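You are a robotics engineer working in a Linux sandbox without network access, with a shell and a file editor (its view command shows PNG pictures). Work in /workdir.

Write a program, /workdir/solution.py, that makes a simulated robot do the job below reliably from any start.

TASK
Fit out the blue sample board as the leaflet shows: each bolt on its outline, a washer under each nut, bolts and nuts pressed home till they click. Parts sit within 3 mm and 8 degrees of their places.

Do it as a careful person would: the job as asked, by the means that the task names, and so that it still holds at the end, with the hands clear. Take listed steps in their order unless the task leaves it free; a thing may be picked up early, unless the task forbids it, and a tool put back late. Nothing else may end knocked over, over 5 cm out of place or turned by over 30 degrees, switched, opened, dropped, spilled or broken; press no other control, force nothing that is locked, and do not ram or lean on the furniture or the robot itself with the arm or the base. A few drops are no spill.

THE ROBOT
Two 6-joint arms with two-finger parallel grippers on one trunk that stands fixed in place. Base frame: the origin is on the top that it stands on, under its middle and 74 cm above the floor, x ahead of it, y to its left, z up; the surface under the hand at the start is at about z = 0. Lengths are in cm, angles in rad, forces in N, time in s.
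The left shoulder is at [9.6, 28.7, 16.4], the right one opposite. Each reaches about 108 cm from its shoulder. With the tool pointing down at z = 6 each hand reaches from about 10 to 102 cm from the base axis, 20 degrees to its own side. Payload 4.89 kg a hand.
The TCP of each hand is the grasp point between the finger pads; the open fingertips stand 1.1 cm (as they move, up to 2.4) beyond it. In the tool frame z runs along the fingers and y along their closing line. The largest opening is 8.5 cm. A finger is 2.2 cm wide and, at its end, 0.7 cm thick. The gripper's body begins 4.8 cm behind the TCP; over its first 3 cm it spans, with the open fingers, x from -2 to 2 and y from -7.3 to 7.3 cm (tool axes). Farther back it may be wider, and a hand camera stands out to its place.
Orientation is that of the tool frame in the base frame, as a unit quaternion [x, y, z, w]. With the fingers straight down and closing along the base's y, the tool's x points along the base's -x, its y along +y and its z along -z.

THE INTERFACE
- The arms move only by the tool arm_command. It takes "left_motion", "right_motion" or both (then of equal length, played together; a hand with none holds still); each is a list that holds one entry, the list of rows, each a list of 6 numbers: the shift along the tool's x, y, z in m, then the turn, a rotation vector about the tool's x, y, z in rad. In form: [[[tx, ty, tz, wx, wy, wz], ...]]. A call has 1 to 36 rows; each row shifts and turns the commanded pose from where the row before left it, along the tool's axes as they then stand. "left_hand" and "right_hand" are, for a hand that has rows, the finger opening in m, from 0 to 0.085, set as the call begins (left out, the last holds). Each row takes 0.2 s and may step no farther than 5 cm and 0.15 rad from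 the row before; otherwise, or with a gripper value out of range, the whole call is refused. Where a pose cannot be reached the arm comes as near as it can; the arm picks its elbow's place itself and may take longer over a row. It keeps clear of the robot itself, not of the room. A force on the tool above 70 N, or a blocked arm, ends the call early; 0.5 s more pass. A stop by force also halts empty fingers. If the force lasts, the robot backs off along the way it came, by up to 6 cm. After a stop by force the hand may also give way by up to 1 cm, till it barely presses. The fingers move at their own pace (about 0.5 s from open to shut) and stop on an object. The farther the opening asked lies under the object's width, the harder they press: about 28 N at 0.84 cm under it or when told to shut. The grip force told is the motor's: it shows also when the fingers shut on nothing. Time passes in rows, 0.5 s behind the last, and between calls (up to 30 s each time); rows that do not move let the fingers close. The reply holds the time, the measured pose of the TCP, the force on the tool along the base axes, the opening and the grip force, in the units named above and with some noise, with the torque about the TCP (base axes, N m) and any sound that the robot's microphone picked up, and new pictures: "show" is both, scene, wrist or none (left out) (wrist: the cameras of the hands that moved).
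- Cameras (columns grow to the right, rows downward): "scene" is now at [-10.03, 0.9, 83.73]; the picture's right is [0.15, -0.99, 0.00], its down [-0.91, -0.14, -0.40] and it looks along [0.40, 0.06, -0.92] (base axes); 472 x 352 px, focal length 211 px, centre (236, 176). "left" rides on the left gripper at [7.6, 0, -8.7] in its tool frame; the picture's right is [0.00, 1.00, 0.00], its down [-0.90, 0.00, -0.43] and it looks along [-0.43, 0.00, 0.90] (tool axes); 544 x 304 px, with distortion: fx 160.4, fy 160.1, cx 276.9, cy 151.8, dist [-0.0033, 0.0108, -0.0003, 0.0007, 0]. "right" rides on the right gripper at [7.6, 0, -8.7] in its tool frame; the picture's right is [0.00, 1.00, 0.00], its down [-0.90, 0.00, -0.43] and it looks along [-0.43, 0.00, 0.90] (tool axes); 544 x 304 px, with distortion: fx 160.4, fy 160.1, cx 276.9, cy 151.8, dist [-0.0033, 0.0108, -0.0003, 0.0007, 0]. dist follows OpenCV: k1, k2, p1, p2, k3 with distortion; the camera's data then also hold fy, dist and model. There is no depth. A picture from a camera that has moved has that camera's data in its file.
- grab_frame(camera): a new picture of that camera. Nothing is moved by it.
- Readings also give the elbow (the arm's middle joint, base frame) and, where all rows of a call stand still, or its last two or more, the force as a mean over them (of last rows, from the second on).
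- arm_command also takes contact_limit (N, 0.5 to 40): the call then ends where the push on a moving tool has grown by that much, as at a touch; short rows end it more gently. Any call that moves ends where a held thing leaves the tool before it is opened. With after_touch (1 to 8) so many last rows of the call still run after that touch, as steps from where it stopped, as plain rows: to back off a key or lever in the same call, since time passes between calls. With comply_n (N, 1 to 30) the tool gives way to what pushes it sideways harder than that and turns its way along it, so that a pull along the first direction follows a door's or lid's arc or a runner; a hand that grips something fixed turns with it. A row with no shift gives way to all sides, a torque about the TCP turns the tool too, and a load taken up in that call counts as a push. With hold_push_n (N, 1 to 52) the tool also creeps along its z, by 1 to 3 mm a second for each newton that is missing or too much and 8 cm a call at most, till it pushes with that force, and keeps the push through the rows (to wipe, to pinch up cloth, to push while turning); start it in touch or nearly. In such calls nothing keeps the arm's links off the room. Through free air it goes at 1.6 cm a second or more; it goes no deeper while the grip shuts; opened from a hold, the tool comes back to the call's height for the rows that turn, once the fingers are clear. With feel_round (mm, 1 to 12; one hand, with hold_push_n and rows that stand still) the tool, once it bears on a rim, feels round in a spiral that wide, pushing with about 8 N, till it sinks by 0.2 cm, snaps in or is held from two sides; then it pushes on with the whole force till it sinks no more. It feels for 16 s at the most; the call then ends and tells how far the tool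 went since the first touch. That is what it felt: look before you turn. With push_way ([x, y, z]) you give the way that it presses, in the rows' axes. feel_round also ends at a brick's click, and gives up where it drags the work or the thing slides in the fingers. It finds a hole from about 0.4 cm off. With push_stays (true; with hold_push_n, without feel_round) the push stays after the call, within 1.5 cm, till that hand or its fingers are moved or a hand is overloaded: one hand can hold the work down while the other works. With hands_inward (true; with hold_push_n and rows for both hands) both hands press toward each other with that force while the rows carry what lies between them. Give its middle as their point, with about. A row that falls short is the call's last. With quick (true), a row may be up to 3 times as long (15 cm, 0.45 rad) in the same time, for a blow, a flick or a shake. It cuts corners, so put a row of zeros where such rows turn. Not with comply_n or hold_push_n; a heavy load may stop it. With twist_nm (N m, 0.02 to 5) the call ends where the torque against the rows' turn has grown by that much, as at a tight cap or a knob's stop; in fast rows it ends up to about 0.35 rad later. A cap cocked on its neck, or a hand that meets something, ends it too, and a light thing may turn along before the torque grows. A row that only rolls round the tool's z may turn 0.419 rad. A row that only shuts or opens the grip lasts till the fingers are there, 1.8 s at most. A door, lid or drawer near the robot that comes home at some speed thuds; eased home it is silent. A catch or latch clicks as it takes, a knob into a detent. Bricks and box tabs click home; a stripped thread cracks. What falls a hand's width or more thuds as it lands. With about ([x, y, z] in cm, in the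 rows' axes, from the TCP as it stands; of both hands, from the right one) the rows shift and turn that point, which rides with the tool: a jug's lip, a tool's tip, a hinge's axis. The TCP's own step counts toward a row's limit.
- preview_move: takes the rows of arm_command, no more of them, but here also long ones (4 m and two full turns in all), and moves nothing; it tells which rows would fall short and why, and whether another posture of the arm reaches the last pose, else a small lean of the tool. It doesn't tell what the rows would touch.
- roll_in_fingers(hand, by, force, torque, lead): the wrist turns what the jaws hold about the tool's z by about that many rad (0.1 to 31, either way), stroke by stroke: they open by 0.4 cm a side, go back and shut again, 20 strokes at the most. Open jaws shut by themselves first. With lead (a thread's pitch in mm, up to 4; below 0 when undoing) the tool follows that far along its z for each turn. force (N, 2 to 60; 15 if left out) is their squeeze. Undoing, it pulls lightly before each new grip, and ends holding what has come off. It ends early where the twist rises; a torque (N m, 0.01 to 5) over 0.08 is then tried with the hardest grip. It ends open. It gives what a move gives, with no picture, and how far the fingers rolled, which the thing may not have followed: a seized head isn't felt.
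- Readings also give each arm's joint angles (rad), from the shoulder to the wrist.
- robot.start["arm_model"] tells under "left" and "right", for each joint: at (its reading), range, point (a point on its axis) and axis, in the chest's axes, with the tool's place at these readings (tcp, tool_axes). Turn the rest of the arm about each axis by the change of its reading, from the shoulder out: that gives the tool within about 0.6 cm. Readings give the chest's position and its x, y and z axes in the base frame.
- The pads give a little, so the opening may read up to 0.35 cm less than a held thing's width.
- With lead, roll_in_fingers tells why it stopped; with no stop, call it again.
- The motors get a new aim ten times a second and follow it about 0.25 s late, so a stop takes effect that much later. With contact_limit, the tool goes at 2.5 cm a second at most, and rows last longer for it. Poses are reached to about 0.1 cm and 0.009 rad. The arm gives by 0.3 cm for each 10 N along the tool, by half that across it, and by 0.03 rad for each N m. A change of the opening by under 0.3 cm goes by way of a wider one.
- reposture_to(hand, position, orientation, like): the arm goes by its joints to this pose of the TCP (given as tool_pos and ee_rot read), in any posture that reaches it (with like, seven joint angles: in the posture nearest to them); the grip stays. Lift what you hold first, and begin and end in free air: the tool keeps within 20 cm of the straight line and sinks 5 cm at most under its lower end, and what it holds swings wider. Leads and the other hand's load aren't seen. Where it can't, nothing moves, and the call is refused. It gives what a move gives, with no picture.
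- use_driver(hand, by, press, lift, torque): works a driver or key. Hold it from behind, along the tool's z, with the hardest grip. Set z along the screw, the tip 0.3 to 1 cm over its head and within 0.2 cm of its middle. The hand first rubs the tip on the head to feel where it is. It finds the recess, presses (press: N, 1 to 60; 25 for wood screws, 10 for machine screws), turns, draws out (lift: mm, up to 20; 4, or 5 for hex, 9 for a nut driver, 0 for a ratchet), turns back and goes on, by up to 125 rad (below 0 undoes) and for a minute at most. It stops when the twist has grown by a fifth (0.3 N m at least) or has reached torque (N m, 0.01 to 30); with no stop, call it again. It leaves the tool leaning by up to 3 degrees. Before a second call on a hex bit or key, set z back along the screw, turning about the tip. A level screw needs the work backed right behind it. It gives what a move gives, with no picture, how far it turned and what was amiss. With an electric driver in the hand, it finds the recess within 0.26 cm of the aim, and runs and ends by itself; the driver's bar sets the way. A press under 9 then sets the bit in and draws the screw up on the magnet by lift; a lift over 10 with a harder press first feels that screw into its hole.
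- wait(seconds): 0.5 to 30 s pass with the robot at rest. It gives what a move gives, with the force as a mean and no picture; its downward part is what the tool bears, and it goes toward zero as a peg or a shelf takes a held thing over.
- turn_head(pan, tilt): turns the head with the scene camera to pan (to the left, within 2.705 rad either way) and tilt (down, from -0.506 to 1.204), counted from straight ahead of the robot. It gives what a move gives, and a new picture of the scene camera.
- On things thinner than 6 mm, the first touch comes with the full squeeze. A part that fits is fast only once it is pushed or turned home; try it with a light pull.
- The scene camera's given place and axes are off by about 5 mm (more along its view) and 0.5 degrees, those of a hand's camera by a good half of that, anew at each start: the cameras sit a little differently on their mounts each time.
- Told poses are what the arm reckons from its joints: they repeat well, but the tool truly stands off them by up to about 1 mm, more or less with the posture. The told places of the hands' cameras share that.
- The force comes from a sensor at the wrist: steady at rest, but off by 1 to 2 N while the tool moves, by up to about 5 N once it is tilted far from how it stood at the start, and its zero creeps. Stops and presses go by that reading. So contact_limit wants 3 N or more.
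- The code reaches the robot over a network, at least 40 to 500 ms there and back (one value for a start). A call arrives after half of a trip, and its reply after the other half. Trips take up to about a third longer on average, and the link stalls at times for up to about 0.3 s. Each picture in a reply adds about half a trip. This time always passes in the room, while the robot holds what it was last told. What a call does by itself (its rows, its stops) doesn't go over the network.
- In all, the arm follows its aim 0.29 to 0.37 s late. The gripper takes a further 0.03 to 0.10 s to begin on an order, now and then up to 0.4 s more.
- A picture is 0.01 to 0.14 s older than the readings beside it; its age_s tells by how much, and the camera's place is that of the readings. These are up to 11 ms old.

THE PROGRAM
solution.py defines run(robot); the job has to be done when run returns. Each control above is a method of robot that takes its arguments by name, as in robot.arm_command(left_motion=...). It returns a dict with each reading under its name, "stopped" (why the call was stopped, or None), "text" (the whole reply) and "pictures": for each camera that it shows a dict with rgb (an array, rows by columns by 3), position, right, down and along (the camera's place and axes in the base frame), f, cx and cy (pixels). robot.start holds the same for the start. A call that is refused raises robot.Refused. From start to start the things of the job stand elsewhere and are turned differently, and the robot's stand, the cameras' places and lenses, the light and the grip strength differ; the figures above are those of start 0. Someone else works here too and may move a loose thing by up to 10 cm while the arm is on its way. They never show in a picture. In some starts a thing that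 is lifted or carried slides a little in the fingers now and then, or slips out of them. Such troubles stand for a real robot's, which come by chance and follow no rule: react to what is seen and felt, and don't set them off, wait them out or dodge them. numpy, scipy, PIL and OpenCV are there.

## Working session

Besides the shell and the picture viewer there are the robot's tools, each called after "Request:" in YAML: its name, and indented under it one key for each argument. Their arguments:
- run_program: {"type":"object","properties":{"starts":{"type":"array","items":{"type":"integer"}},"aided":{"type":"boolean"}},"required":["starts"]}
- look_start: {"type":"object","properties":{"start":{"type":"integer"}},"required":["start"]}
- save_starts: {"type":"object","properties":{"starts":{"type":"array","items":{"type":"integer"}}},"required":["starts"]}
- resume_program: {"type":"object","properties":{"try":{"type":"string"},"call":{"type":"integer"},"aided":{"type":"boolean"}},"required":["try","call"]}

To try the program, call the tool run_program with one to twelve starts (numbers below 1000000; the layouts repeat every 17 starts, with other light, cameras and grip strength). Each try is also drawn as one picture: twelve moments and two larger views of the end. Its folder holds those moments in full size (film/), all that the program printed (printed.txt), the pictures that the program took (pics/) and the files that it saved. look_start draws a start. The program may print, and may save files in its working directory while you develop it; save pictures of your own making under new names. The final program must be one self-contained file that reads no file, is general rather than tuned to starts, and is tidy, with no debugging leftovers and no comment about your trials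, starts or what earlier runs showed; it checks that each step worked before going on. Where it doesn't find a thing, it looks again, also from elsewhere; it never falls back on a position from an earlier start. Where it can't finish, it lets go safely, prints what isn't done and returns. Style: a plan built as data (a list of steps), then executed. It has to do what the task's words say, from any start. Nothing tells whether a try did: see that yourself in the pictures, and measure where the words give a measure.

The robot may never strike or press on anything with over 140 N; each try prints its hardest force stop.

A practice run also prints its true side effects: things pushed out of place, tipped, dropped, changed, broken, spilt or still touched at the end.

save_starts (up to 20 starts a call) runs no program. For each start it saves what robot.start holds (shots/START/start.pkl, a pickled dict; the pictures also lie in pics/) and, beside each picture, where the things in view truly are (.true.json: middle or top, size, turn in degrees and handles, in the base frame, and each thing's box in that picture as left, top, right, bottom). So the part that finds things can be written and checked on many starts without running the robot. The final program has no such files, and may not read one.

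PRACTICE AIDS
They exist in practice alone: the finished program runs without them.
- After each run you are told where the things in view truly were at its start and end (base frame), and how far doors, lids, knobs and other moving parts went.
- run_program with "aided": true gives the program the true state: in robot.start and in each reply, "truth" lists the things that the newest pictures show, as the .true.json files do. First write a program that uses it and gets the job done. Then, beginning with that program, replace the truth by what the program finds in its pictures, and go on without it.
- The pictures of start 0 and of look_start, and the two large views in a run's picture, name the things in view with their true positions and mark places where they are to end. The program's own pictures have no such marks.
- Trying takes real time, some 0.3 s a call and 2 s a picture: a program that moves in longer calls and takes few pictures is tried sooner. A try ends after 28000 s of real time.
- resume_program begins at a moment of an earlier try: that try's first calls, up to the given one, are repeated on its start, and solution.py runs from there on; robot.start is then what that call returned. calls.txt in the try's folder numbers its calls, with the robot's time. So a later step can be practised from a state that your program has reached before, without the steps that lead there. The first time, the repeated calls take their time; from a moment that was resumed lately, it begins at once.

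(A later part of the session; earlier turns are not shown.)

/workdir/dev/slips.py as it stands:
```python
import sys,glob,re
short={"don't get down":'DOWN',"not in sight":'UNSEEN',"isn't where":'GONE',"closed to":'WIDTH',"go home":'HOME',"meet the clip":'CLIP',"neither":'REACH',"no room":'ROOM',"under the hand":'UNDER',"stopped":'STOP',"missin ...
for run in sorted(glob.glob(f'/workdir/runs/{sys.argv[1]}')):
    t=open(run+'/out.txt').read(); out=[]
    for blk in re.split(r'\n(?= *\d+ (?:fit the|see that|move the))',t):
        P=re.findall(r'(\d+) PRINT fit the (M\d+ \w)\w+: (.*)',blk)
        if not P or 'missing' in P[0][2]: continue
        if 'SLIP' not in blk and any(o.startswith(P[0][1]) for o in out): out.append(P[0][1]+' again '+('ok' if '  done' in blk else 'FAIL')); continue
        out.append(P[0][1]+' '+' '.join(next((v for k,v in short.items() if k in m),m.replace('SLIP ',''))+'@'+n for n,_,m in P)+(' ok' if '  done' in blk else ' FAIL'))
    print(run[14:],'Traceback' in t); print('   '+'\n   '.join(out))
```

Request:
run_program:
  starts: [120,121,122,123,124,125]
  aided: true

```text
start 120: the program ran to its end; ended at 1595 s after 941 calls; force stops 0; side effects: none; picture: runs/025_start120/film.png
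truly, at the start (base frame, cm): blue sample board middle [33.5, 12.7, 2.7], turned -93.0 degrees; size ten washer middle [42.1, -23.9, 2.7], turned -86.0 degrees; size twelve washer middle [41.5, -14.3, 2.7], turned -86.0 degrees; size sixteen washer middle [42.4, -28.7, 2.8], turned -86.0 degrees; size twenty washer middle [41.2, -9.6, 2.8], turned -86.0 degrees; size twenty-four washer middle [41.8, -19.1, 2.8], turned -86.0 degrees; size ten nut middle [53.0, -12.4, 0.4], turned 96.0 degrees; size ten bolt middle [36.8, 49.6, 2.3], turned -85.0 degrees; size twelve bolt middle [45.3, 42.8, 0.8], turned 156.0 degrees; size sixteen nut middle [48.5, -2.3, 0.7], turned 168.0 degrees; size twenty nut middle [12.3, -8.5, 0.8], turned -169.0 degrees; size twenty bolt middle [38.0, 34.7, 3.1], turned -85.0 degrees; size twenty-four nut middle [27.9, -8.2, 1.0], turned 80.0 degrees; leaflet middle [61.4, 13.0, 13.3], turned -90.0 degrees; bolt rest middle [37.2, 44.4, 2.2], turned -85.0 degrees; pivot washer middle [43.5, 67.4, 2.8], turned -90.0 degrees
truly, at the end (base frame, cm): blue sample board middle [33.4, 12.7, 2.7], turned -93.0 degrees; size ten washer middle [29.2, 25.6, 2.2], turned -18.0 degrees; size twelve washer middle [28.8, 19.5, 2.2], turned -168.0 degrees; size sixteen washer middle [28.4, 13.3, 2.3], turned 32.0 degrees; size twenty washer middle [28.1, 7.0, 2.3], turned 1.0 degrees; size twenty-four washer middle [27.7, 0.9, 2.3], turned 1.0 degrees; size ten nut middle [29.2, 25.6, 2.7], turned 27.0 degrees; size ten bolt middle [36.1, 25.2, 3.3], turned -93.0 degrees; size twelve nut middle [28.8, 19.4, 2.9], turned 87.0 degrees; size twelve bolt middle [36.0, 19.0, 3.4], turned -93.0 degrees; size sixteen nut middle [28.5, 13.3, 3.1], turned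 -94.0 degrees; size sixteen bolt middle [36.0, 12.8, 3.7], turned -93.0 degrees; size twenty nut middle [28.1, 7.1, 3.2], turned -33.0 degrees; size twenty bolt middle [36.3, 6.6, 4.0], turned -93.0 degrees; size twenty-four nut middle [27.7, 0.9, 3.5], turned 147.0 degrees; size twenty-four bolt middle [36.6, 0.4, 4.4], turned -93.0 degrees

start 121: the program ran to its end; ended at 2064 s after 1379 calls; force stops 0; side effects: none; picture: runs/025_start121/film.png
truly, at the start (base frame, cm): blue sample board middle [20.8, 3.8, 2.7], turned 94.0 degrees; size ten washer middle [35.8, -34.2, 2.7], turned -82.0 degrees; size twelve washer middle [34.6, -24.7, 2.7], turned -82.0 degrees; size sixteen washer middle [36.5, -39.0, 2.8], turned -82.0 degrees; size twenty washer middle [34.0, -19.9, 2.8], turned -82.0 degrees; size twenty-four washer middle [35.2, -29.5, 2.8], turned -82.0 degrees; size ten nut middle [42.9, -25.5, 0.4], turned 58.0 degrees; size ten bolt middle [30.8, 40.4, 2.3], turned -92.0 degrees; size twelve bolt middle [41.8, 36.2, 0.8], turned -63.0 degrees; size sixteen nut middle [2.2, -15.2, 0.7], turned 174.0 degrees; size sixteen bolt middle [28.8, 50.6, 1.0], turned 143.0 degrees; size twenty nut middle [0.8, -29.6, 0.8], turned 175.0 degrees; size twenty bolt middle [38.3, 7.2, 1.3], turned 48.0 degrees; size twenty-four nut middle [22.5, -24.6, 1.0], turned 42.0 degrees; size twenty-four bolt middle [21.1, 29.3, 1.7], turned 26.0 degrees; leaflet middle [56.4, 3.0, 13.3], turned -90.0 degrees
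truly, at the end (base frame, cm): blue sample board middle [20.5, 3.8, 2.7], turned 94.0 degrees; size twelve washer middle [26.0, -2.2, 2.2], turned 13.0 degrees; size sixteen washer middle [25.6, 3.9, 2.3], turned -162.0 degrees; size twenty washer middle [25.1, 10.0, 2.3], turned 14.0 degrees; size twenty-four washer middle [24.6, 16.2, 2.3], turned 14.0 degrees; size ten nut middle [26.5, -8.5, 2.7], turned 94.0 degrees; size ten bolt middle [19.6, -9.0, 3.3], turned 95.0 degrees; size twelve nut middle [26.0, -2.3, 2.9], turned -145.0 degrees; size twelve bolt middle [18.8, -2.9, 3.4], turned 94.0 degrees; size sixteen nut middle [25.5, 3.9, 3.1], turned 94.0 degrees; size sixteen bolt middle [18.0, 3.3, 3.7], turned 95.0 degrees; size twenty nut middle [25.1, 10.1, 3.2], turned 154.0 degrees; size twenty bolt middle [16.9, 9.4, 4.0], turned 95.0 degrees; size twenty-four nut middle [24.6, 16.2, 3.5], turned 35.0 degrees; size twenty-four bolt middle [15.8, 15.6, 4.4], turned 94.0 degrees; leaflet middle [56.4, 3.0, 13.3], turned -90.0 degrees

start 122: the program ran to its end; ended at 1901 s after 1037 calls; force stops 0; side effects: none; picture: runs/025_start122/film.png
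truly, at the start (base frame, cm): blue sample board middle [33.5, 3.0, 2.7], turned -90.0 degrees; size sixteen washer middle [38.8, -41.0, 2.8], turned -79.0 degrees; size twenty washer middle [35.1, -22.1, 2.8], turned -79.0 degrees; size twenty-four washer middle [37.0, -31.6, 2.8], turned -79.0 degrees; size ten nut middle [46.9, -22.6, 0.4], turned 129.0 degrees; size ten bolt middle [35.5, 40.1, 2.3], turned -90.0 degrees; size twelve bolt middle [29.9, 21.7, 0.8], turned -96.0 degrees; size sixteen nut middle [56.4, -23.9, 0.7], turned 65.0 degrees; size sixteen bolt middle [41.1, 46.9, 1.0], turned 180.0 degrees; size twenty nut middle [15.2, -3.5, 0.8], turned -127.0 degrees; size twenty bolt middle [46.3, 30.7, 1.3], turned -88.0 degrees; size twenty-four nut middle [17.0, -18.7, 1.0], turned -112.0 degrees; size twenty-four bolt middle [27.1, 44.0, 1.7], turned 171.0 degrees; leaflet middle [61.4, 3.0, 13.3], turned -90.0 degrees; bolt rest middle [35.5, 34.8, 2.2], turned -90.0 degrees; washer board middle [37.0, -31.6, 1.6], turned -79.0 degrees
truly, at the end (base frame, cm): blue sample board middle [33.4, 3.0, 2.7], turned -90.0 degrees; size ten washer middle [28.4, 15.7, 2.2], turned -167.0 degrees; size twelve washer middle [28.4, 9.5, 2.2], turned -166.0 degrees; size sixteen washer middle [28.4, 3.3, 2.3], turned 14.0 degrees; size twenty washer middle [28.4, -2.9, 2.3], turned 13.0 degrees; size twenty-four washer middle [28.4, -9.1, 2.3], turned 14.0 degrees; size ten nut middle [28.4, 15.7, 2.7], turned -91.0 degrees; size ten bolt middle [35.3, 15.7, 3.3], turned 90.0 degrees; size twelve nut middle [28.4, 9.5, 2.9], turned -90.0 degrees; size twelve bolt middle [35.7, 9.5, 3.4], turned -90.0 degrees; size sixteen nut middle [28.4, 3.3, 3.1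], turned -30.0 degrees; size sixteen bolt middle [36.0, 3.3, 3.7], turned -90.0 degrees; size twenty nut middle [28.4, -2.9, 3.2], turned -30.0 degrees; size twenty bolt middle [36.7, -2.9, 4.0], turned -90.0 degrees; size twenty-four nut middle [28.5, -9.1, 3.5], turned 30.0 degrees; size twenty-four bolt middle [37.3, -9.1, 4.4], turned -90.0 degrees

start 123: the program ran to its end; ended at 2698 s after 1401 calls; force stops 0; side effects: none; picture: runs/025_start123/film.png
truly, at the start (base frame, cm): blue sample board middle [22.4, -10.8, 2.7], turned -80.0 degrees; size ten washer middle [41.5, -42.7, 2.7], turned -85.0 degrees; size twelve washer middle [40.7, -33.2, 2.7], turned -85.0 degrees; size sixteen washer middle [41.9, -47.5, 2.8], turned -85.0 degrees; size twenty washer middle [40.2, -28.4, 2.8], turned -85.0 degrees; size twenty-four washer middle [41.1, -38.0, 2.8], turned -85.0 degrees; size ten nut middle [48.5, -28.6, 0.4], turned -116.0 degrees; size ten bolt middle [40.5, 34.0, 2.3], turned -88.0 degrees; size twelve bolt middle [24.3, 23.2, 0.8], turned 5.0 degrees; size sixteen nut middle [39.2, -6.8, 0.7], turned 161.0 degrees; size sixteen bolt middle [46.7, 8.8, 1.0], turned 30.0 degrees; size twenty nut middle [29.2, -41.0, 0.8], turned -100.0 degrees; size twenty bolt middle [26.4, 15.2, 1.3], turned -101.0 degrees; size twenty-four nut middle [45.3, -7.0, 1.0], turned -63.0 degrees; size twenty-four bolt middle [39.4, 43.1, 1.5], turned 0.0 degrees; leaflet middle [61.3, -6.1, 13.3], turned -90.0 degrees
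truly, at the end (base frame, cm): blue sample board middle [22.5, -10.8, 2.7], turned -80.0 degrees; size ten washer middle [15.3, 0.8, 2.2], turned 16.0 degrees; size twelve washer middle [16.4, -5.3, 2.2], turned -164.0 degrees; size sixteen washer middle [17.4, -11.4, 2.3], turned 15.0 degrees; size twenty washer middle [18.6, -17.4, 2.3], turned -160.0 degrees; size twenty-four washer middle [19.8, -23.6, 2.3], turned 25.0 degrees; size ten nut middle [15.3, 0.8, 2.7], turned -20.0 degrees; size ten bolt middle [22.1, 2.1, 3.3], turned 100.0 degrees; size twelve nut middle [16.4, -5.3, 2.9], turned 100.0 degrees; size twelve bolt middle [23.5, -4.0, 3.4], turned -80.0 degrees; size sixteen nut middle [19.8, -12.6, 3.3], turned -102.0 degrees; size sixteen bolt middle [25.0, -10.0, 3.7], turned -79.0 degrees; size twenty nut middle [21.6, -19.6, 2.9], turned -23.0 degrees; size twenty bolt middle [26.7, -16.0, 4.0], turned -80.0 degrees; size twenty-four nut middle [19.7, -23.6, 3.5], turned -79.0 degrees; size twenty-four bolt middle [28.4, -22.0, 4.4], turned 100.0 degrees

start 124: the program ran to its end; ended at 1806 s after 926 calls; force stops 0; side effects: none; picture: runs/025_start124/film.png
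truly, at the start (base frame, cm): blue sample board middle [25.1, 2.5, 2.7], turned -4.0 degrees; size twelve washer middle [36.4, -25.3, 2.7], turned -77.0 degrees; size sixteen washer middle [39.5, -39.3, 2.8], turned -77.0 degrees; size twenty washer middle [35.3, -20.6, 2.8], turned -77.0 degrees; size twenty-four washer middle [37.4, -30.0, 2.8], turned -77.0 degrees; size ten bolt middle [35.4, 40.5, 2.3], turned -94.0 degrees; size twelve bolt middle [26.9, 39.1, 0.8], turned -160.0 degrees; size sixteen nut middle [48.5, -42.3, 0.7], turned -10.0 degrees; size sixteen bolt middle [33.9, 49.9, 1.0], turned -58.0 degrees; size twenty nut middle [48.5, -28.3, 0.8], turned -91.0 degrees; size twenty bolt middle [22.5, 26.3, 1.3], turned 88.0 degrees; size twenty-four nut middle [25.9, -34.3, 1.0], turned 24.0 degrees; size twenty-four bolt middle [44.2, 21.8, 1.7], turned 168.0 degrees; leaflet middle [60.1, 0.4, 13.3], turned -94.0 degrees; washer board middle [37.4, -30.0, 1.6], turned -77.0 degrees; bolt rest middle [35.0, 35.3, 2.2], turned -94.0 degrees
truly, at the end (base frame, cm): blue sample board middle [25.0, 2.6, 2.7], turned -5.0 degrees; size ten washer middle [11.9, -1.4, 2.2], turned 70.0 degrees; size twelve washer middle [18.1, -1.9, 2.2], turned 99.0 degrees; size sixteen washer middle [24.3, -2.4, 2.3], turned 100.0 degrees; size twenty washer middle [30.4, -2.9, 2.3], turned -81.0 degrees; size twenty-four washer middle [36.6, -3.3, 2.3], turned 100.0 degrees; size ten nut middle [11.9, -1.4, 2.7], turned 115.0 degrees; size ten bolt middle [12.5, 5.5, 3.3], turned -4.0 degrees; size twelve nut middle [18.1, -1.9, 2.9], turned -64.0 degrees; size twelve bolt middle [18.7, 5.3, 3.4], turned -5.0 degrees; size sixteen nut middle [24.3, -2.4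, 3.1], turned -4.0 degrees; size sixteen bolt middle [24.9, 5.2, 3.7], turned -5.0 degrees; size twenty nut middle [30.5, -2.9, 3.2], turned -4.0 degrees; size twenty bolt middle [31.1, 5.3, 4.0], turned -4.0 degrees; size twenty-four nut middle [36.6, -3.4, 3.5], turned 116.0 degrees; size twenty-four bolt middle [37.3, 5.5, 4.4], turned -5.0 degrees

start 125: the program ran to its end; ended at 1467 s after 871 calls; force stops 0; side effects: none; picture: runs/025_start125/film.png
truly, at the start (base frame, cm): blue sample board middle [38.6, 13.6, 2.7], turned -88.0 degrees; size ten washer middle [41.1, -24.2, 2.7], turned -84.0 degrees; size twelve washer middle [40.0, -14.7, 2.7], turned -84.0 degrees; size sixteen washer middle [41.6, -29.0, 2.8], turned -84.0 degrees; size twenty washer middle [39.5, -9.9, 2.8], turned -84.0 degrees; size twenty-four washer middle [40.5, -19.4, 2.8], turned -84.0 degrees; size ten nut middle [40.9, -41.6, 0.4], turned 140.0 degrees; size twelve bolt middle [46.8, 40.0, 0.8], turned -131.0 degrees; size sixteen bolt middle [42.3, 55.5, 1.6], turned 90.0 degrees; size twenty nut middle [19.2, -16.5, 0.8], turned 156.0 degrees; size twenty-four nut middle [9.1, -2.5, 1.0], turned 102.0 degrees; leaflet middle [61.4, 13.0, 13.3], turned -90.0 degrees; bolt rest middle [36.4, 44.4, 2.2], turned -86.0 degrees; washer board middle [40.5, -19.4, 1.6], turned -84.0 degrees; pivot washer middle [43.5, 67.4, 2.8], turned -90.0 degrees; pivot washer middle [43.5, 72.8, 2.8], turned -90.0 degrees
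truly, at the end (base frame, cm): blue sample board middle [38.5, 13.6, 2.7], turned -88.0 degrees; size ten washer middle [33.2, 26.1, 2.2], turned -21.0 degrees; size twelve washer middle [33.3, 20.0, 2.2], turned 9.0 degrees; size sixteen washer middle [33.5, 13.7, 2.3], turned 9.0 degrees; size twenty washer middle [33.7, 7.5, 2.3], turned 9.0 degrees; size twenty-four washer middle [33.9, 1.3, 2.3], turned 9.0 degrees; size ten nut middle [33.2, 26.2, 2.7], turned 31.0 degrees; size ten bolt middle [40.2, 26.4, 3.3], turned -88.0 degrees; size twelve nut middle [33.4, 20.0, 2.9], turned -89.0 degrees; size twelve bolt middle [40.6, 20.2, 3.4], turned 92.0 degrees; size sixteen nut middle [33.5, 13.8, 3.1], turned 91.0 degrees; size sixteen bolt middle [41.2, 14.0, 3.7], turned -88.0 degrees; size twenty nut middle [33.7, 7.6, 3.2], turned -149.0 degrees; size twenty bolt middle [41.9, 7.8, 4.1], turned -88.0 degrees; size twenty-four nut middle [33.9, 1.4, 3.5], turned -88.0 degrees; size twenty-four bolt middle [42.7, 1.6, 4.4], turned -88.0 degrees
```

```bash
cd /workdir; python3 dev/slips.py '025*'; grep -h -E "clutch|upright|drag" runs/025*/out.txt | cut -c1-170 | head -60
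```

```text
025_start120 False
   M20 n way@568 ok
   M16 n way@645 ok
   M12 n way@758 ok
   M10 n STOP@840 ok
025_start121 False
   M10 b way@276 ok
   M24 n way@561 the board doesn't stay in sight@630 ok
   M20 n way@753 the M20 nut has left its place@834 the M20 nut has left its place@907 the M20 nut has left its place@983 ok
   M16 n way@1027 ok
   M12 n over@1135 ok
   M10 n way@1217 ok
025_start122 False
   M10 b way@268 DOWN@304 STOP@362 STOP@391 FAIL
   M24 n way@710 ok
   M20 n way@788 ok
   M12 n way@903 ok
   M10 n way@980 ok
025_start123 False
   M10 b way@281 ok
   M24 n way@555 REACH@617 STOP@684 ok
   M20 n way@767 REACH@898 REACH@920 REACH@1002 FAIL
   M16 n way@1032 DOWN@1142 REACH@1200 GONE@1237 FAIL
025_start124 False
   M24 n way@536 ok
   M16 n UNDER@652 over@685 ok
   M12 n over@763 ok
   M10 n way@845 REACH@867 ok
025_start125 False
   M12 b way@269 ok
   M20 n over@627 ok
   M12 n over@743 ok
   M10 n UNDER@825 ok
 681       drag M16 nut [ 0.9  56.31  5.75  0.67  0.    0.  ] [ 0.  1. -0.] [-0.03  0.07  0.03] [-1.1  0.3  2.4]
 682       dragged [-0.01  3.54 -0.09] [-0.2 -0.2 -0.4]
1055       drag M16 nut [ 0.89 45.1   5.75 -2.46  0.    0.  ] [-0. -1. -0.] [ 0.04 -0.02  0.01] [-0.9 -0.6  5.1]
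1056       dragged [ 0.12 -3.44  0.02] [0.3 2.5 3. ]
1244       drag M10 nut [-0.93 59.49  3.18  0.93  0.    0.  ] [ 1.  0. -0.] [ 0.05 -0.01  0.07] [0.1 0.8 2.2]
1245       dragged [3.53 0.03 0.06] [-2.   0.1  3.2]
1318       upright 0.89 [32.9  11.82  2.7 ] TRUE err [-0.1  -0.08  1.2 ] yaw 22 tilt 90
1324       drag M20 nut [-0.49 38.89  5.08  0.48  0.    0.  ] [ 1.   -0.01 -0.  ] [ 0.01 -0.01  0.3 ] [-0.4  0.1  2.7]
1325       dragged [ 3.48 -0.04  0.14] [-0.3 -0.4 -0.5]
 330       drag M10 bolt [ 0.92 69.11  3.73 -0.39 -0.2  -0.  ] [ 0.87  0.5  -0.  ] [ 0.    0.04 -0.01] [0.4 0.  1.9]
 331       dragged [ 3.01  1.8  -0.01] [-2.  -0.9  3.1]
 425       drag M10 bolt [-0.18 36.59  3.65  0.18  0.    0.  ] [ 1.  0. -0.] [ 0.05  0.   -0.03] [-1.5  0.4  5.2]
 426       dragged [ 3.46 -0.05 -0.04] [-2.4  0.7  6.8]
 571       upright 0.57 [ 21.77 -19.51   5.31] TRUE err [0.57 0.19 1.31] yaw -14 tilt 135
 634       upright 0.57 [ 21.77 -19.51   5.31] TRUE err [0.57 0.19 1.31] yaw -14 tilt 135
 676       upright 0.58 [ 21.57 -19.71   5.31] TRUE err [ 0.37 -0.01  1.31] yaw -14 tilt 135
 683       clutch M24 nut 0.96 [0.05 0.12 1.51]
 796       drag M20 nut [-1.16 61.79  6.22 -2.51 -0.2   0.  ] [-0.87  0.5  -0.  ] [ 0.02 -0.04  0.41] [-0.5  0.6  2.8]
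 797       dragged [-2.99  1.78  0.22] [ 0.1  0.  -0.4]
 822       drag M20 nut [ 0.49 20.64  6.22  0.04  0.2   0.  ] [ 0.87  0.5  -0.  ] [-0.01 -0.04  0.24] [-0.7 -0.4  3. ]
 823       dragged [1.6  0.85 0.24] [1.6 0.  2.2]
 848       drag M20 nut [-1.14 61.75  6.05 -2.    0.    0.  ] [-1.  0. -0.] [-0.01 -0.03  0.33] [-0.2  0.4  2.3]
 849       dragged [-3.48  0.02  0.24] [ 0.1 -0.3 -0.5]
 876       drag M20 nut [-1.13 61.7   6.22 -2.01  0.2   0.  ] [-1.  0. -0.] [ 0.03 -0.07  0.3 ] [0.3 0.6 2.4]
 877       dragged [-3.46 -0.01  0.18] [ 0.6 -0.4 -0.4]
 935       upright 0.73 [ 20.38 -19.49   4.77] TRUE err [-0.22  0.01  1.67] yaw -10 tilt 6
1048       upright 0.72 [ 21.58 -19.51   4.23] TRUE err [ 1.88 -7.61  0.93] yaw 11 tilt 90
1055       clutch M16 nut 0.0 [ 0.01 -0.05  0.61]
1070       upright 0.77 [ 20.78 -20.51   4.23] TRUE err [ 1.08 -8.61  0.93] yaw 11 tilt 90
1157       upright 0.70 [ 20.46 -20.51   4.23] TRUE err [ 0.76 -8.61  0.93] yaw 11 tilt 90
1215       upright 0.51 [ 19.82 -12.05   4.23] TRUE err [ 0.12 -0.15  0.93] yaw 11 tilt 90
1353       upright 0.69 [ 20.67 -19.21   4.77] TRUE err [-0.93  0.39  1.87] yaw -7 tilt 0
1392       upright 0.37 [ 20.07 -12.21   4.77] TRUE err [-1.53  7.39  1.87] yaw -7 tilt 0
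1400       clutch M20 nut 2.04 [0.12 0.1  0.3 ]
 882       upright 0.15 [12.77  0.07  3.6 ] TRUE err [-1.23 21.97  3.2 ] yaw -28 tilt 180
```

```bash
cd /workdir && cat dev/show.sh; cat dev/pic.py; bash dev/show.sh 025_start121 740 910 170 | grep -v "press " | head -90
```

```text
#!/bin/bash
# run from to
awk -v a=$2 -v b=$3 '$1+0>=a && $1+0<=b' /workdir/runs/$1/out.txt | grep -v "stops so far\|> preview\|board \[" | sed 's/  */ /g; s/\[ /[/g; s/TRUE //' | cut -c1-${4:-150}
exec(open('/workdir/dev/load.py').read())
ims=[]
for a in sys.argv[1:]:
    r,ns=a.split(':'); L=readlog(glob.glob('/workdir/runs/'+r)[0])
    C=[(x[0],x[3]) for t,x in L if t=='call' and x[3].get('pictures')]
    for n in map(int,ns.split(',')):
        k,d=[c for c in C if c[0]<=n][-1]; im=np.zeros((304,544,3),np.uint8); p=list(d['pictures'].values())[0]['rgb'][:304,:,::-1]; im[:,:p.shape[1]]=p
        cv2.putText(im,f'{r} {k}',(3,12),0,.45,(0,255,255),1); ims.append(im)
sheet(ims,2)
 740 grasp left 0.35 [-1.46 70.33 2.75 0.87 -0.2 0. ] 4.1 [0. 0. 1.99] 5 -10.26
 743 exact 0.77 [0.77 -29.57 0.8 0.46 0. ] err [-0.01 0.04 0. ] yaw 1 tilt 0
 747 grip 3.0 miss [-0.01 -0.01 -0.09] F [-0.4 -1.6 0.1] False
 753 PRINT fit the M20 nut: SLIP way
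 754 LOST M20 nut [22.91 8.4 11.34] 0.0
 769 candidate 0.60 0.60 rival 0.45 [24.66 5.87 2.87 0.35 0. ] err [0.08 0.04 -0.83] yaw 8 tilt 141
 772 grasp left 2.18 [-0.76 38.42 4.65 2.16 0. 0. ] 4.1 [0. 0. 1.78] 0 -0.15
 778 candidate 0.49 0.49 rival 0.45 [24.78 5.81 2.87 0.37 0. ] err [0.17 -0.05 -0.83] yaw 9 tilt 141
 778 candidate 0.49 0.49 rival 0.45 [24.78 5.81 2.87 0.37 0. ] err [0.17 -0.05 -0.83] yaw 9 tilt 141
 781 grasp left 2.7 [-0.76 38.53 4.65 2.18 0. 0. ] 4.1 [0. 0. 1.78] 0 -0.25
 784 exact 0.45 [24.71 5.84 2.87 0.42 0. ] err [0.12 -0.01 -0.83] yaw 12 tilt 141
 790 grip 3.0 miss [0.04 -0.03 -0.02] F [-0.2 -1.2 2. ] False
 800 over seat [-0.05 -0.12 3.73] yaw 52.0 tilt 138 F [-1. -1.6 -2. ]
 802 in [0.19 -0.01 1.76] F [1. -0.5 1.3]
 803 > arm_com ['the left tool went since the first touch: [0.48, 0.05, -1.55]', 'stopped in row 3 (left hand): it sank and bears again, or is held from two sides; the co
 803 felt [0.69 0.02 0.16] F [-0.5 0.9 1.7]
 810 eased [0.7 -0.7 11.7] 0
 814 done 0 seat [-0. -0.83 1.03] yaw 51.0 tilt 134
 825 touch M20 nut [0.05 -0.05 1.5 ] F [2.3 -0.3 -18.6]
 834 eased [-2.4 1.2 9.4] 0
 834 PRINT fit the M20 nut: the M20 nut has left its place
 850 candidate 0.57 0.57 rival 0.44 [25.93 10.1 3.6 0.04 0. ] err [0.03 -0.1 -0.6 ] yaw 11 tilt 134
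 853 grasp left 0.12 [-0.65 35.18 5.38 0.69 0. 0. ] 4.1 [0. 0. 1.78] 0 -0.75
 859 candidate 0.45 0.45 rival 0.41 [25.87 10.14 3.6 0.15 0. ] err [-0.04 -0.06 -0.6 ] yaw 18 tilt 134
 859 candidate 0.45 0.45 rival 0.41 [25.87 10.14 3.6 0.15 0. ] err [-0.04 -0.06 -0.6 ] yaw 18 tilt 134
 862 grasp left -0.47 [-0.65 35.1 5.38 0.8 0. 0. ] 4.1 [0. 0. 1.78] 0 -0.67
 865 exact 0.41 [25.86 10.29 3.6 -0.01 0. ] err [-0.04 0.09 -0.6 ] yaw 9 tilt 134
 869 grip 3.0 miss [0.02 0. -0.05] F [-0.1 -4.1 -0.8] False
 877 over seat [-0.06 -0.22 3.53] yaw 51.0 tilt 134 F [-0.6 -0.9 -1.6]
 879 in [0.11 -0.07 1.93] F [-0.1 -0.3 0.4]
 880 > arm_com ['the left tool went since the first touch: [0.41, 0.05, -1.57]', 'stopped in row 3 (left hand): it sank and bears again, or is held from two sides; the co
 880 felt [0.58 0.02 0.29] F [0.3 0. 1.5]
 888 eased [2.4 -1.1 10.2] 0
 892 done 0 seat [-0. -0.83 1.03] yaw 50.0 tilt 134
 901 touch M20 nut [-0.01 -0.02 1.51] F [1.7 0.3 -6.5]
 907 eased [-2.6 -0.1 10.7] 0
 907 PRINT fit the M20 nut: the M20 nut has left its place
```

```bash
cd /workdir && bash dev/show.sh 025_start123 550 940 170 | grep -v "press " | head -90
```

```text
 555 PRINT fit the M24 nut: SLIP way
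 556 LOST M24 nut [20.97 -22.91 11.5 ] 0.0
 571 candidate 0.46 0.46 rival 0.37 [21.26 -19.62 3.02 0.3 0. ] err [0.09 0.06 -0.98] yaw 3 tilt 135
 571 upright 0.57 [21.77 -19.51 5.31] err [0.57 0.19 1.31] yaw -14 tilt 135
 571 candidate 0.46 0.46 rival 0.37 [21.29 -19.58 3.02 -0.4 0. ] err [0.04 0.15 -0.98] yaw 23 tilt 135
 571 candidate 0.51 0.51 rival 0.30 [21.97 -17.71 4.75 0.05 0. ] err [0.86 1.95 0.75] yaw -11 tilt 135
 584 candidate 0.48 0.48 rival 0.36 [18.84 -14.51 3.02 -0.26 0. ] err [-3.63 4.39 -0.98] yaw -29 tilt 135
 600 candidate 0.67 0.67 rival 0.45 [20.3 -25.56 5.46 0.24 0. ] err [-2.28 -5.48 1.46] yaw -0 tilt 135
 606 grasp left 0.98 [-1.17 67.76 7.06 -0.68 0. 0. ] 4.7 [0. 0. 1.6] 0 -0.25
 612 candidate 0.44 0.44 rival 0.35 [21.52 -19.87 3.02 -0.81 0. ] err [0.35 0.11 -0.98] yaw -0 tilt 135
 617 PRINT fit the M24 nut: neither hand has room to take it
 634 candidate 0.45 0.25 rival 0.37 [21.23 -19.69 3.02 -0.41 0. ] err [0.02 0.02 -0.98] yaw 23 tilt 135
 634 upright 0.57 [21.77 -19.51 5.31] err [0.57 0.19 1.31] yaw -14 tilt 135
 634 candidate 0.45 0.25 rival 0.37 [21.23 -19.69 3.02 -0.41 0. ] err [0.02 0.02 -0.98] yaw 23 tilt 135
 634 candidate 0.67 0.47 rival 0.45 [20.3 -25.56 5.46 0.24 0. ] err [-2.28 -5.48 1.46] yaw -0 tilt 135
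 634 candidate 0.49 0.49 rival 0.29 [19.67 -22.4 4.75 0.02 0. ] err [-1.59 -2.67 0.75] yaw -13 tilt 135
 647 candidate 0.49 0.49 rival 0.30 [18.74 -16.04 2.15 -0.23 0. ] err [-3.22 3.01 -1.85] yaw -27 tilt 135
 663 candidate 0.64 0.44 rival 0.40 [20.33 -25.62 5.51 0.19 0. ] err [-1.94 -5.66 1.51] yaw -3 tilt 135
 663 candidate 0.47 0.47 rival 0.28 [19.7 -22.36 4.75 0.15 0. ] err [-1.88 -2.4 0.75] yaw -5 tilt 135
 676 candidate 0.47 0.27 rival 0.37 [21.24 -19.53 3.02 -0.6 0. ] err [-0.06 0.16 -0.98] yaw 12 tilt 135
 676 upright 0.58 [21.57 -19.71 5.31] err [0.37 -0.01 1.31] yaw -14 tilt 135
 678 grasp left -0.11 [-1.11 62.23 5.71 2.72 0. 0. ] 3.5 [0. 0. 2.38] 0 -0.06
 683 clutch M24 nut 0.96 [0.05 0.12 1.51]
 684 > arm_com ['stopped in row 2 (left hand): the held thing left the tool; the commanded pose is now the measured one']
 684 PRINT fit the M24 nut: the left arm was stopped
 685 LOST M24 nut [21.58 -19.64 8.11] 0.0
 700 candidate 0.72 0.72 rival 0.45 [19.25 -20.49 3.02 0.18 0. ] err [0.05 0. -0.38] yaw 2 tilt 178
 703 grasp left 4.51 [-1.15 62.47 4.62 -2.86 0. 0. ] 4.1 [0. 0. 1.6] 0 -0.01
 710 candidate 0.70 0.70 rival 0.43 [19.23 -20.41 3.02 0.14 0. ] err [0.05 0.09 -0.38] yaw -0 tilt 178
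 713 grasp left 3.36 [-1.15 62.39 4.62 -2.9 0. 0. ] 4.1 [0. 0. 1.6] 0 -0.14
 716 exact 0.78 [19.21 -20.41 3.02 0.15 0. ] err [0.02 0.09 -0.38] yaw 1 tilt 178
 721 grip 3.6 miss [0.03 -0.05 0.12] F [-0.2 0.1 3.6] True
 729 over seat [0.01 0.02 3.58] yaw 0.0 tilt 178 F [0.7 0.3 0.2]
 731 in [0.05 0.01 -0.18] F [0.1 -0.4 0.2]
 732 > arm_com ['heard: snap']
 733 eased [2.9 0.9 3.2] 1
 737 done 1 seat [0.01 0.02 0.08] yaw 1.0 tilt 180
 737 fit the M20 nut
 737 candidate 0.81 0.81 rival 0.52 [29.17 -40.94 0.8 -0.17 0. ] err [-0.04 0.06 0. ] yaw 0 tilt 0
 740 grasp left -0.65 [-1.14 85.07 2.58 -0.07 0. 0. ] 4.1 [0. 0. 1.78] 0 -12.39
 749 candidate 0.82 0.82 rival 0.51 [29.18 -40.88 0.8 -0.16 0. ] err [-0.04 0.11 0. ] yaw 1 tilt 0
 752 grasp left -0.66 [-1.14 85.02 2.58 -0.07 0. 0. ] 4.1 [0. 0. 1.78] 0 -12.31
 755 exact 0.76 [29.19 -40.89 0.8 -0.18 0. ] err [-0.03 0.11 0. ] yaw -0 tilt 0
 761 grip 3.0 miss [0.09 -0.04 0.04] F [0. 0.5 1.6] False
 767 PRINT fit the M20 nut: SLIP way
 768 LOST M20 nut [19.91 -20. 11.58] 0.0
 783 candidate 0.69 0.69 rival 0.47 [20.3 -20. 2.87 0.21 0. ] err [0.09 -0.02 -0.43] yaw -5 tilt 13
 796 eased [-0.5 0.6 2.8] 0
 796 drag M20 nut [-1.16 61.79 6.22 -2.51 -0.2 0. ] [-0.87 0.5 -0. ] [0.02 -0.04 0.41] [-0.5 0.6 2.8]
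 797 dragged [-2.99 1.78 0.22] [0.1 0. -0.4]
 811 candidate 0.79 0.79 rival 0.45 [19.73 -19.91 2.87 0.29 0. ] err [0.03 -0.02 -0.23] yaw -0 tilt 7
 822 eased [-0.7 -0.4 3. ] 0
 822 drag M20 nut [0.49 20.64 6.22 0.04 0.2 0. ] [0.87 0.5 -0. ] [-0.01 -0.04 0.24] [-0.7 -0.4 3. ]
 823 dragged [1.6 0.85 0.24] [1.6 0. 2.2]
 837 candidate 0.80 0.80 rival 0.44 [20.77 -19.4 2.87 0.24 0. ] err [0.07 -0.02 -0.23] yaw -1 tilt 6
 848 eased [-0.2 0.4 2.3] 0
 848 drag M20 nut [-1.14 61.75 6.05 -2. 0. 0. ] [-1. 0. -0.] [-0.01 -0.03 0.33] [-0.2 0.4 2.3]
 849 dragged [-3.48 0.02 0.24] [0.1 -0.3 -0.5]
 863 candidate 0.84 0.84 rival 0.44 [20.88 -19.29 2.87 0.17 0. ] err [0.08 -0. -0.23] yaw -2 tilt 6
 876 eased [0.3 0.6 2.4] 0
 876 drag M20 nut [-1.13 61.7 6.22 -2.01 0.2 0. ] [-1. 0. -0.] [0.03 -0.07 0.3 ] [0.3 0.6 2.4]
 877 dragged [-3.46 -0.01 0.18] [0.6 -0.4 -0.4]
 891 candidate 0.82 0.82 rival 0.45 [20.68 -19.56 2.87 0.19 0. ] err [0.07 -0.07 -0.23] yaw 1 tilt 6
 898 PRINT fit the M20 nut: neither hand has room to take it
 913 candidate 0.84 0.64 rival 0.45 [20.7 -19.54 2.87 0.19 0. ] err [0.09 -0.06 -0.23] yaw 1 tilt 6
 920 PRINT fit the M20 nut: neither hand has room to take it
 935 candidate 0.83 0.43 rival 0.45 [20.68 -19.57 2.87 0.19 0. ] err [0.06 -0.08 -0.23] yaw 1 tilt 6
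 935 upright 0.73 [20.38 -19.49 4.77] err [-0.22 0.01 1.67] yaw -10 tilt 6
 935 candidate 0.83 0.43 rival 0.45 [20.68 -19.57 2.87 0.19 0. ] err [0.06 -0.08 -0.23] yaw 1 tilt 6
 935 candidate 0.45 0.45 rival 0.46 [20.76 0.63 2.87 0.35 0. ] err [7.13 18.83 -0.23] yaw 10 tilt 6
 935 candidate 0.84 0.44 rival 0.45 [20.7 -19.54 2.87 0.19 0. ] err [0.09 -0.06 -0.23] yaw 1 tilt 6
 935 candidate 0.47 0.47 rival 0.42 [20.71 0.7 2.87 0.29 0. ] err [5.97 19.3 -0.23] yaw 7 tilt 6
```

```bash
cd /workdir && python3 dev/pic.py 025_start123:775,779,783,891,1215,1210 025_start121:800,814
```

```text
(no output)
```

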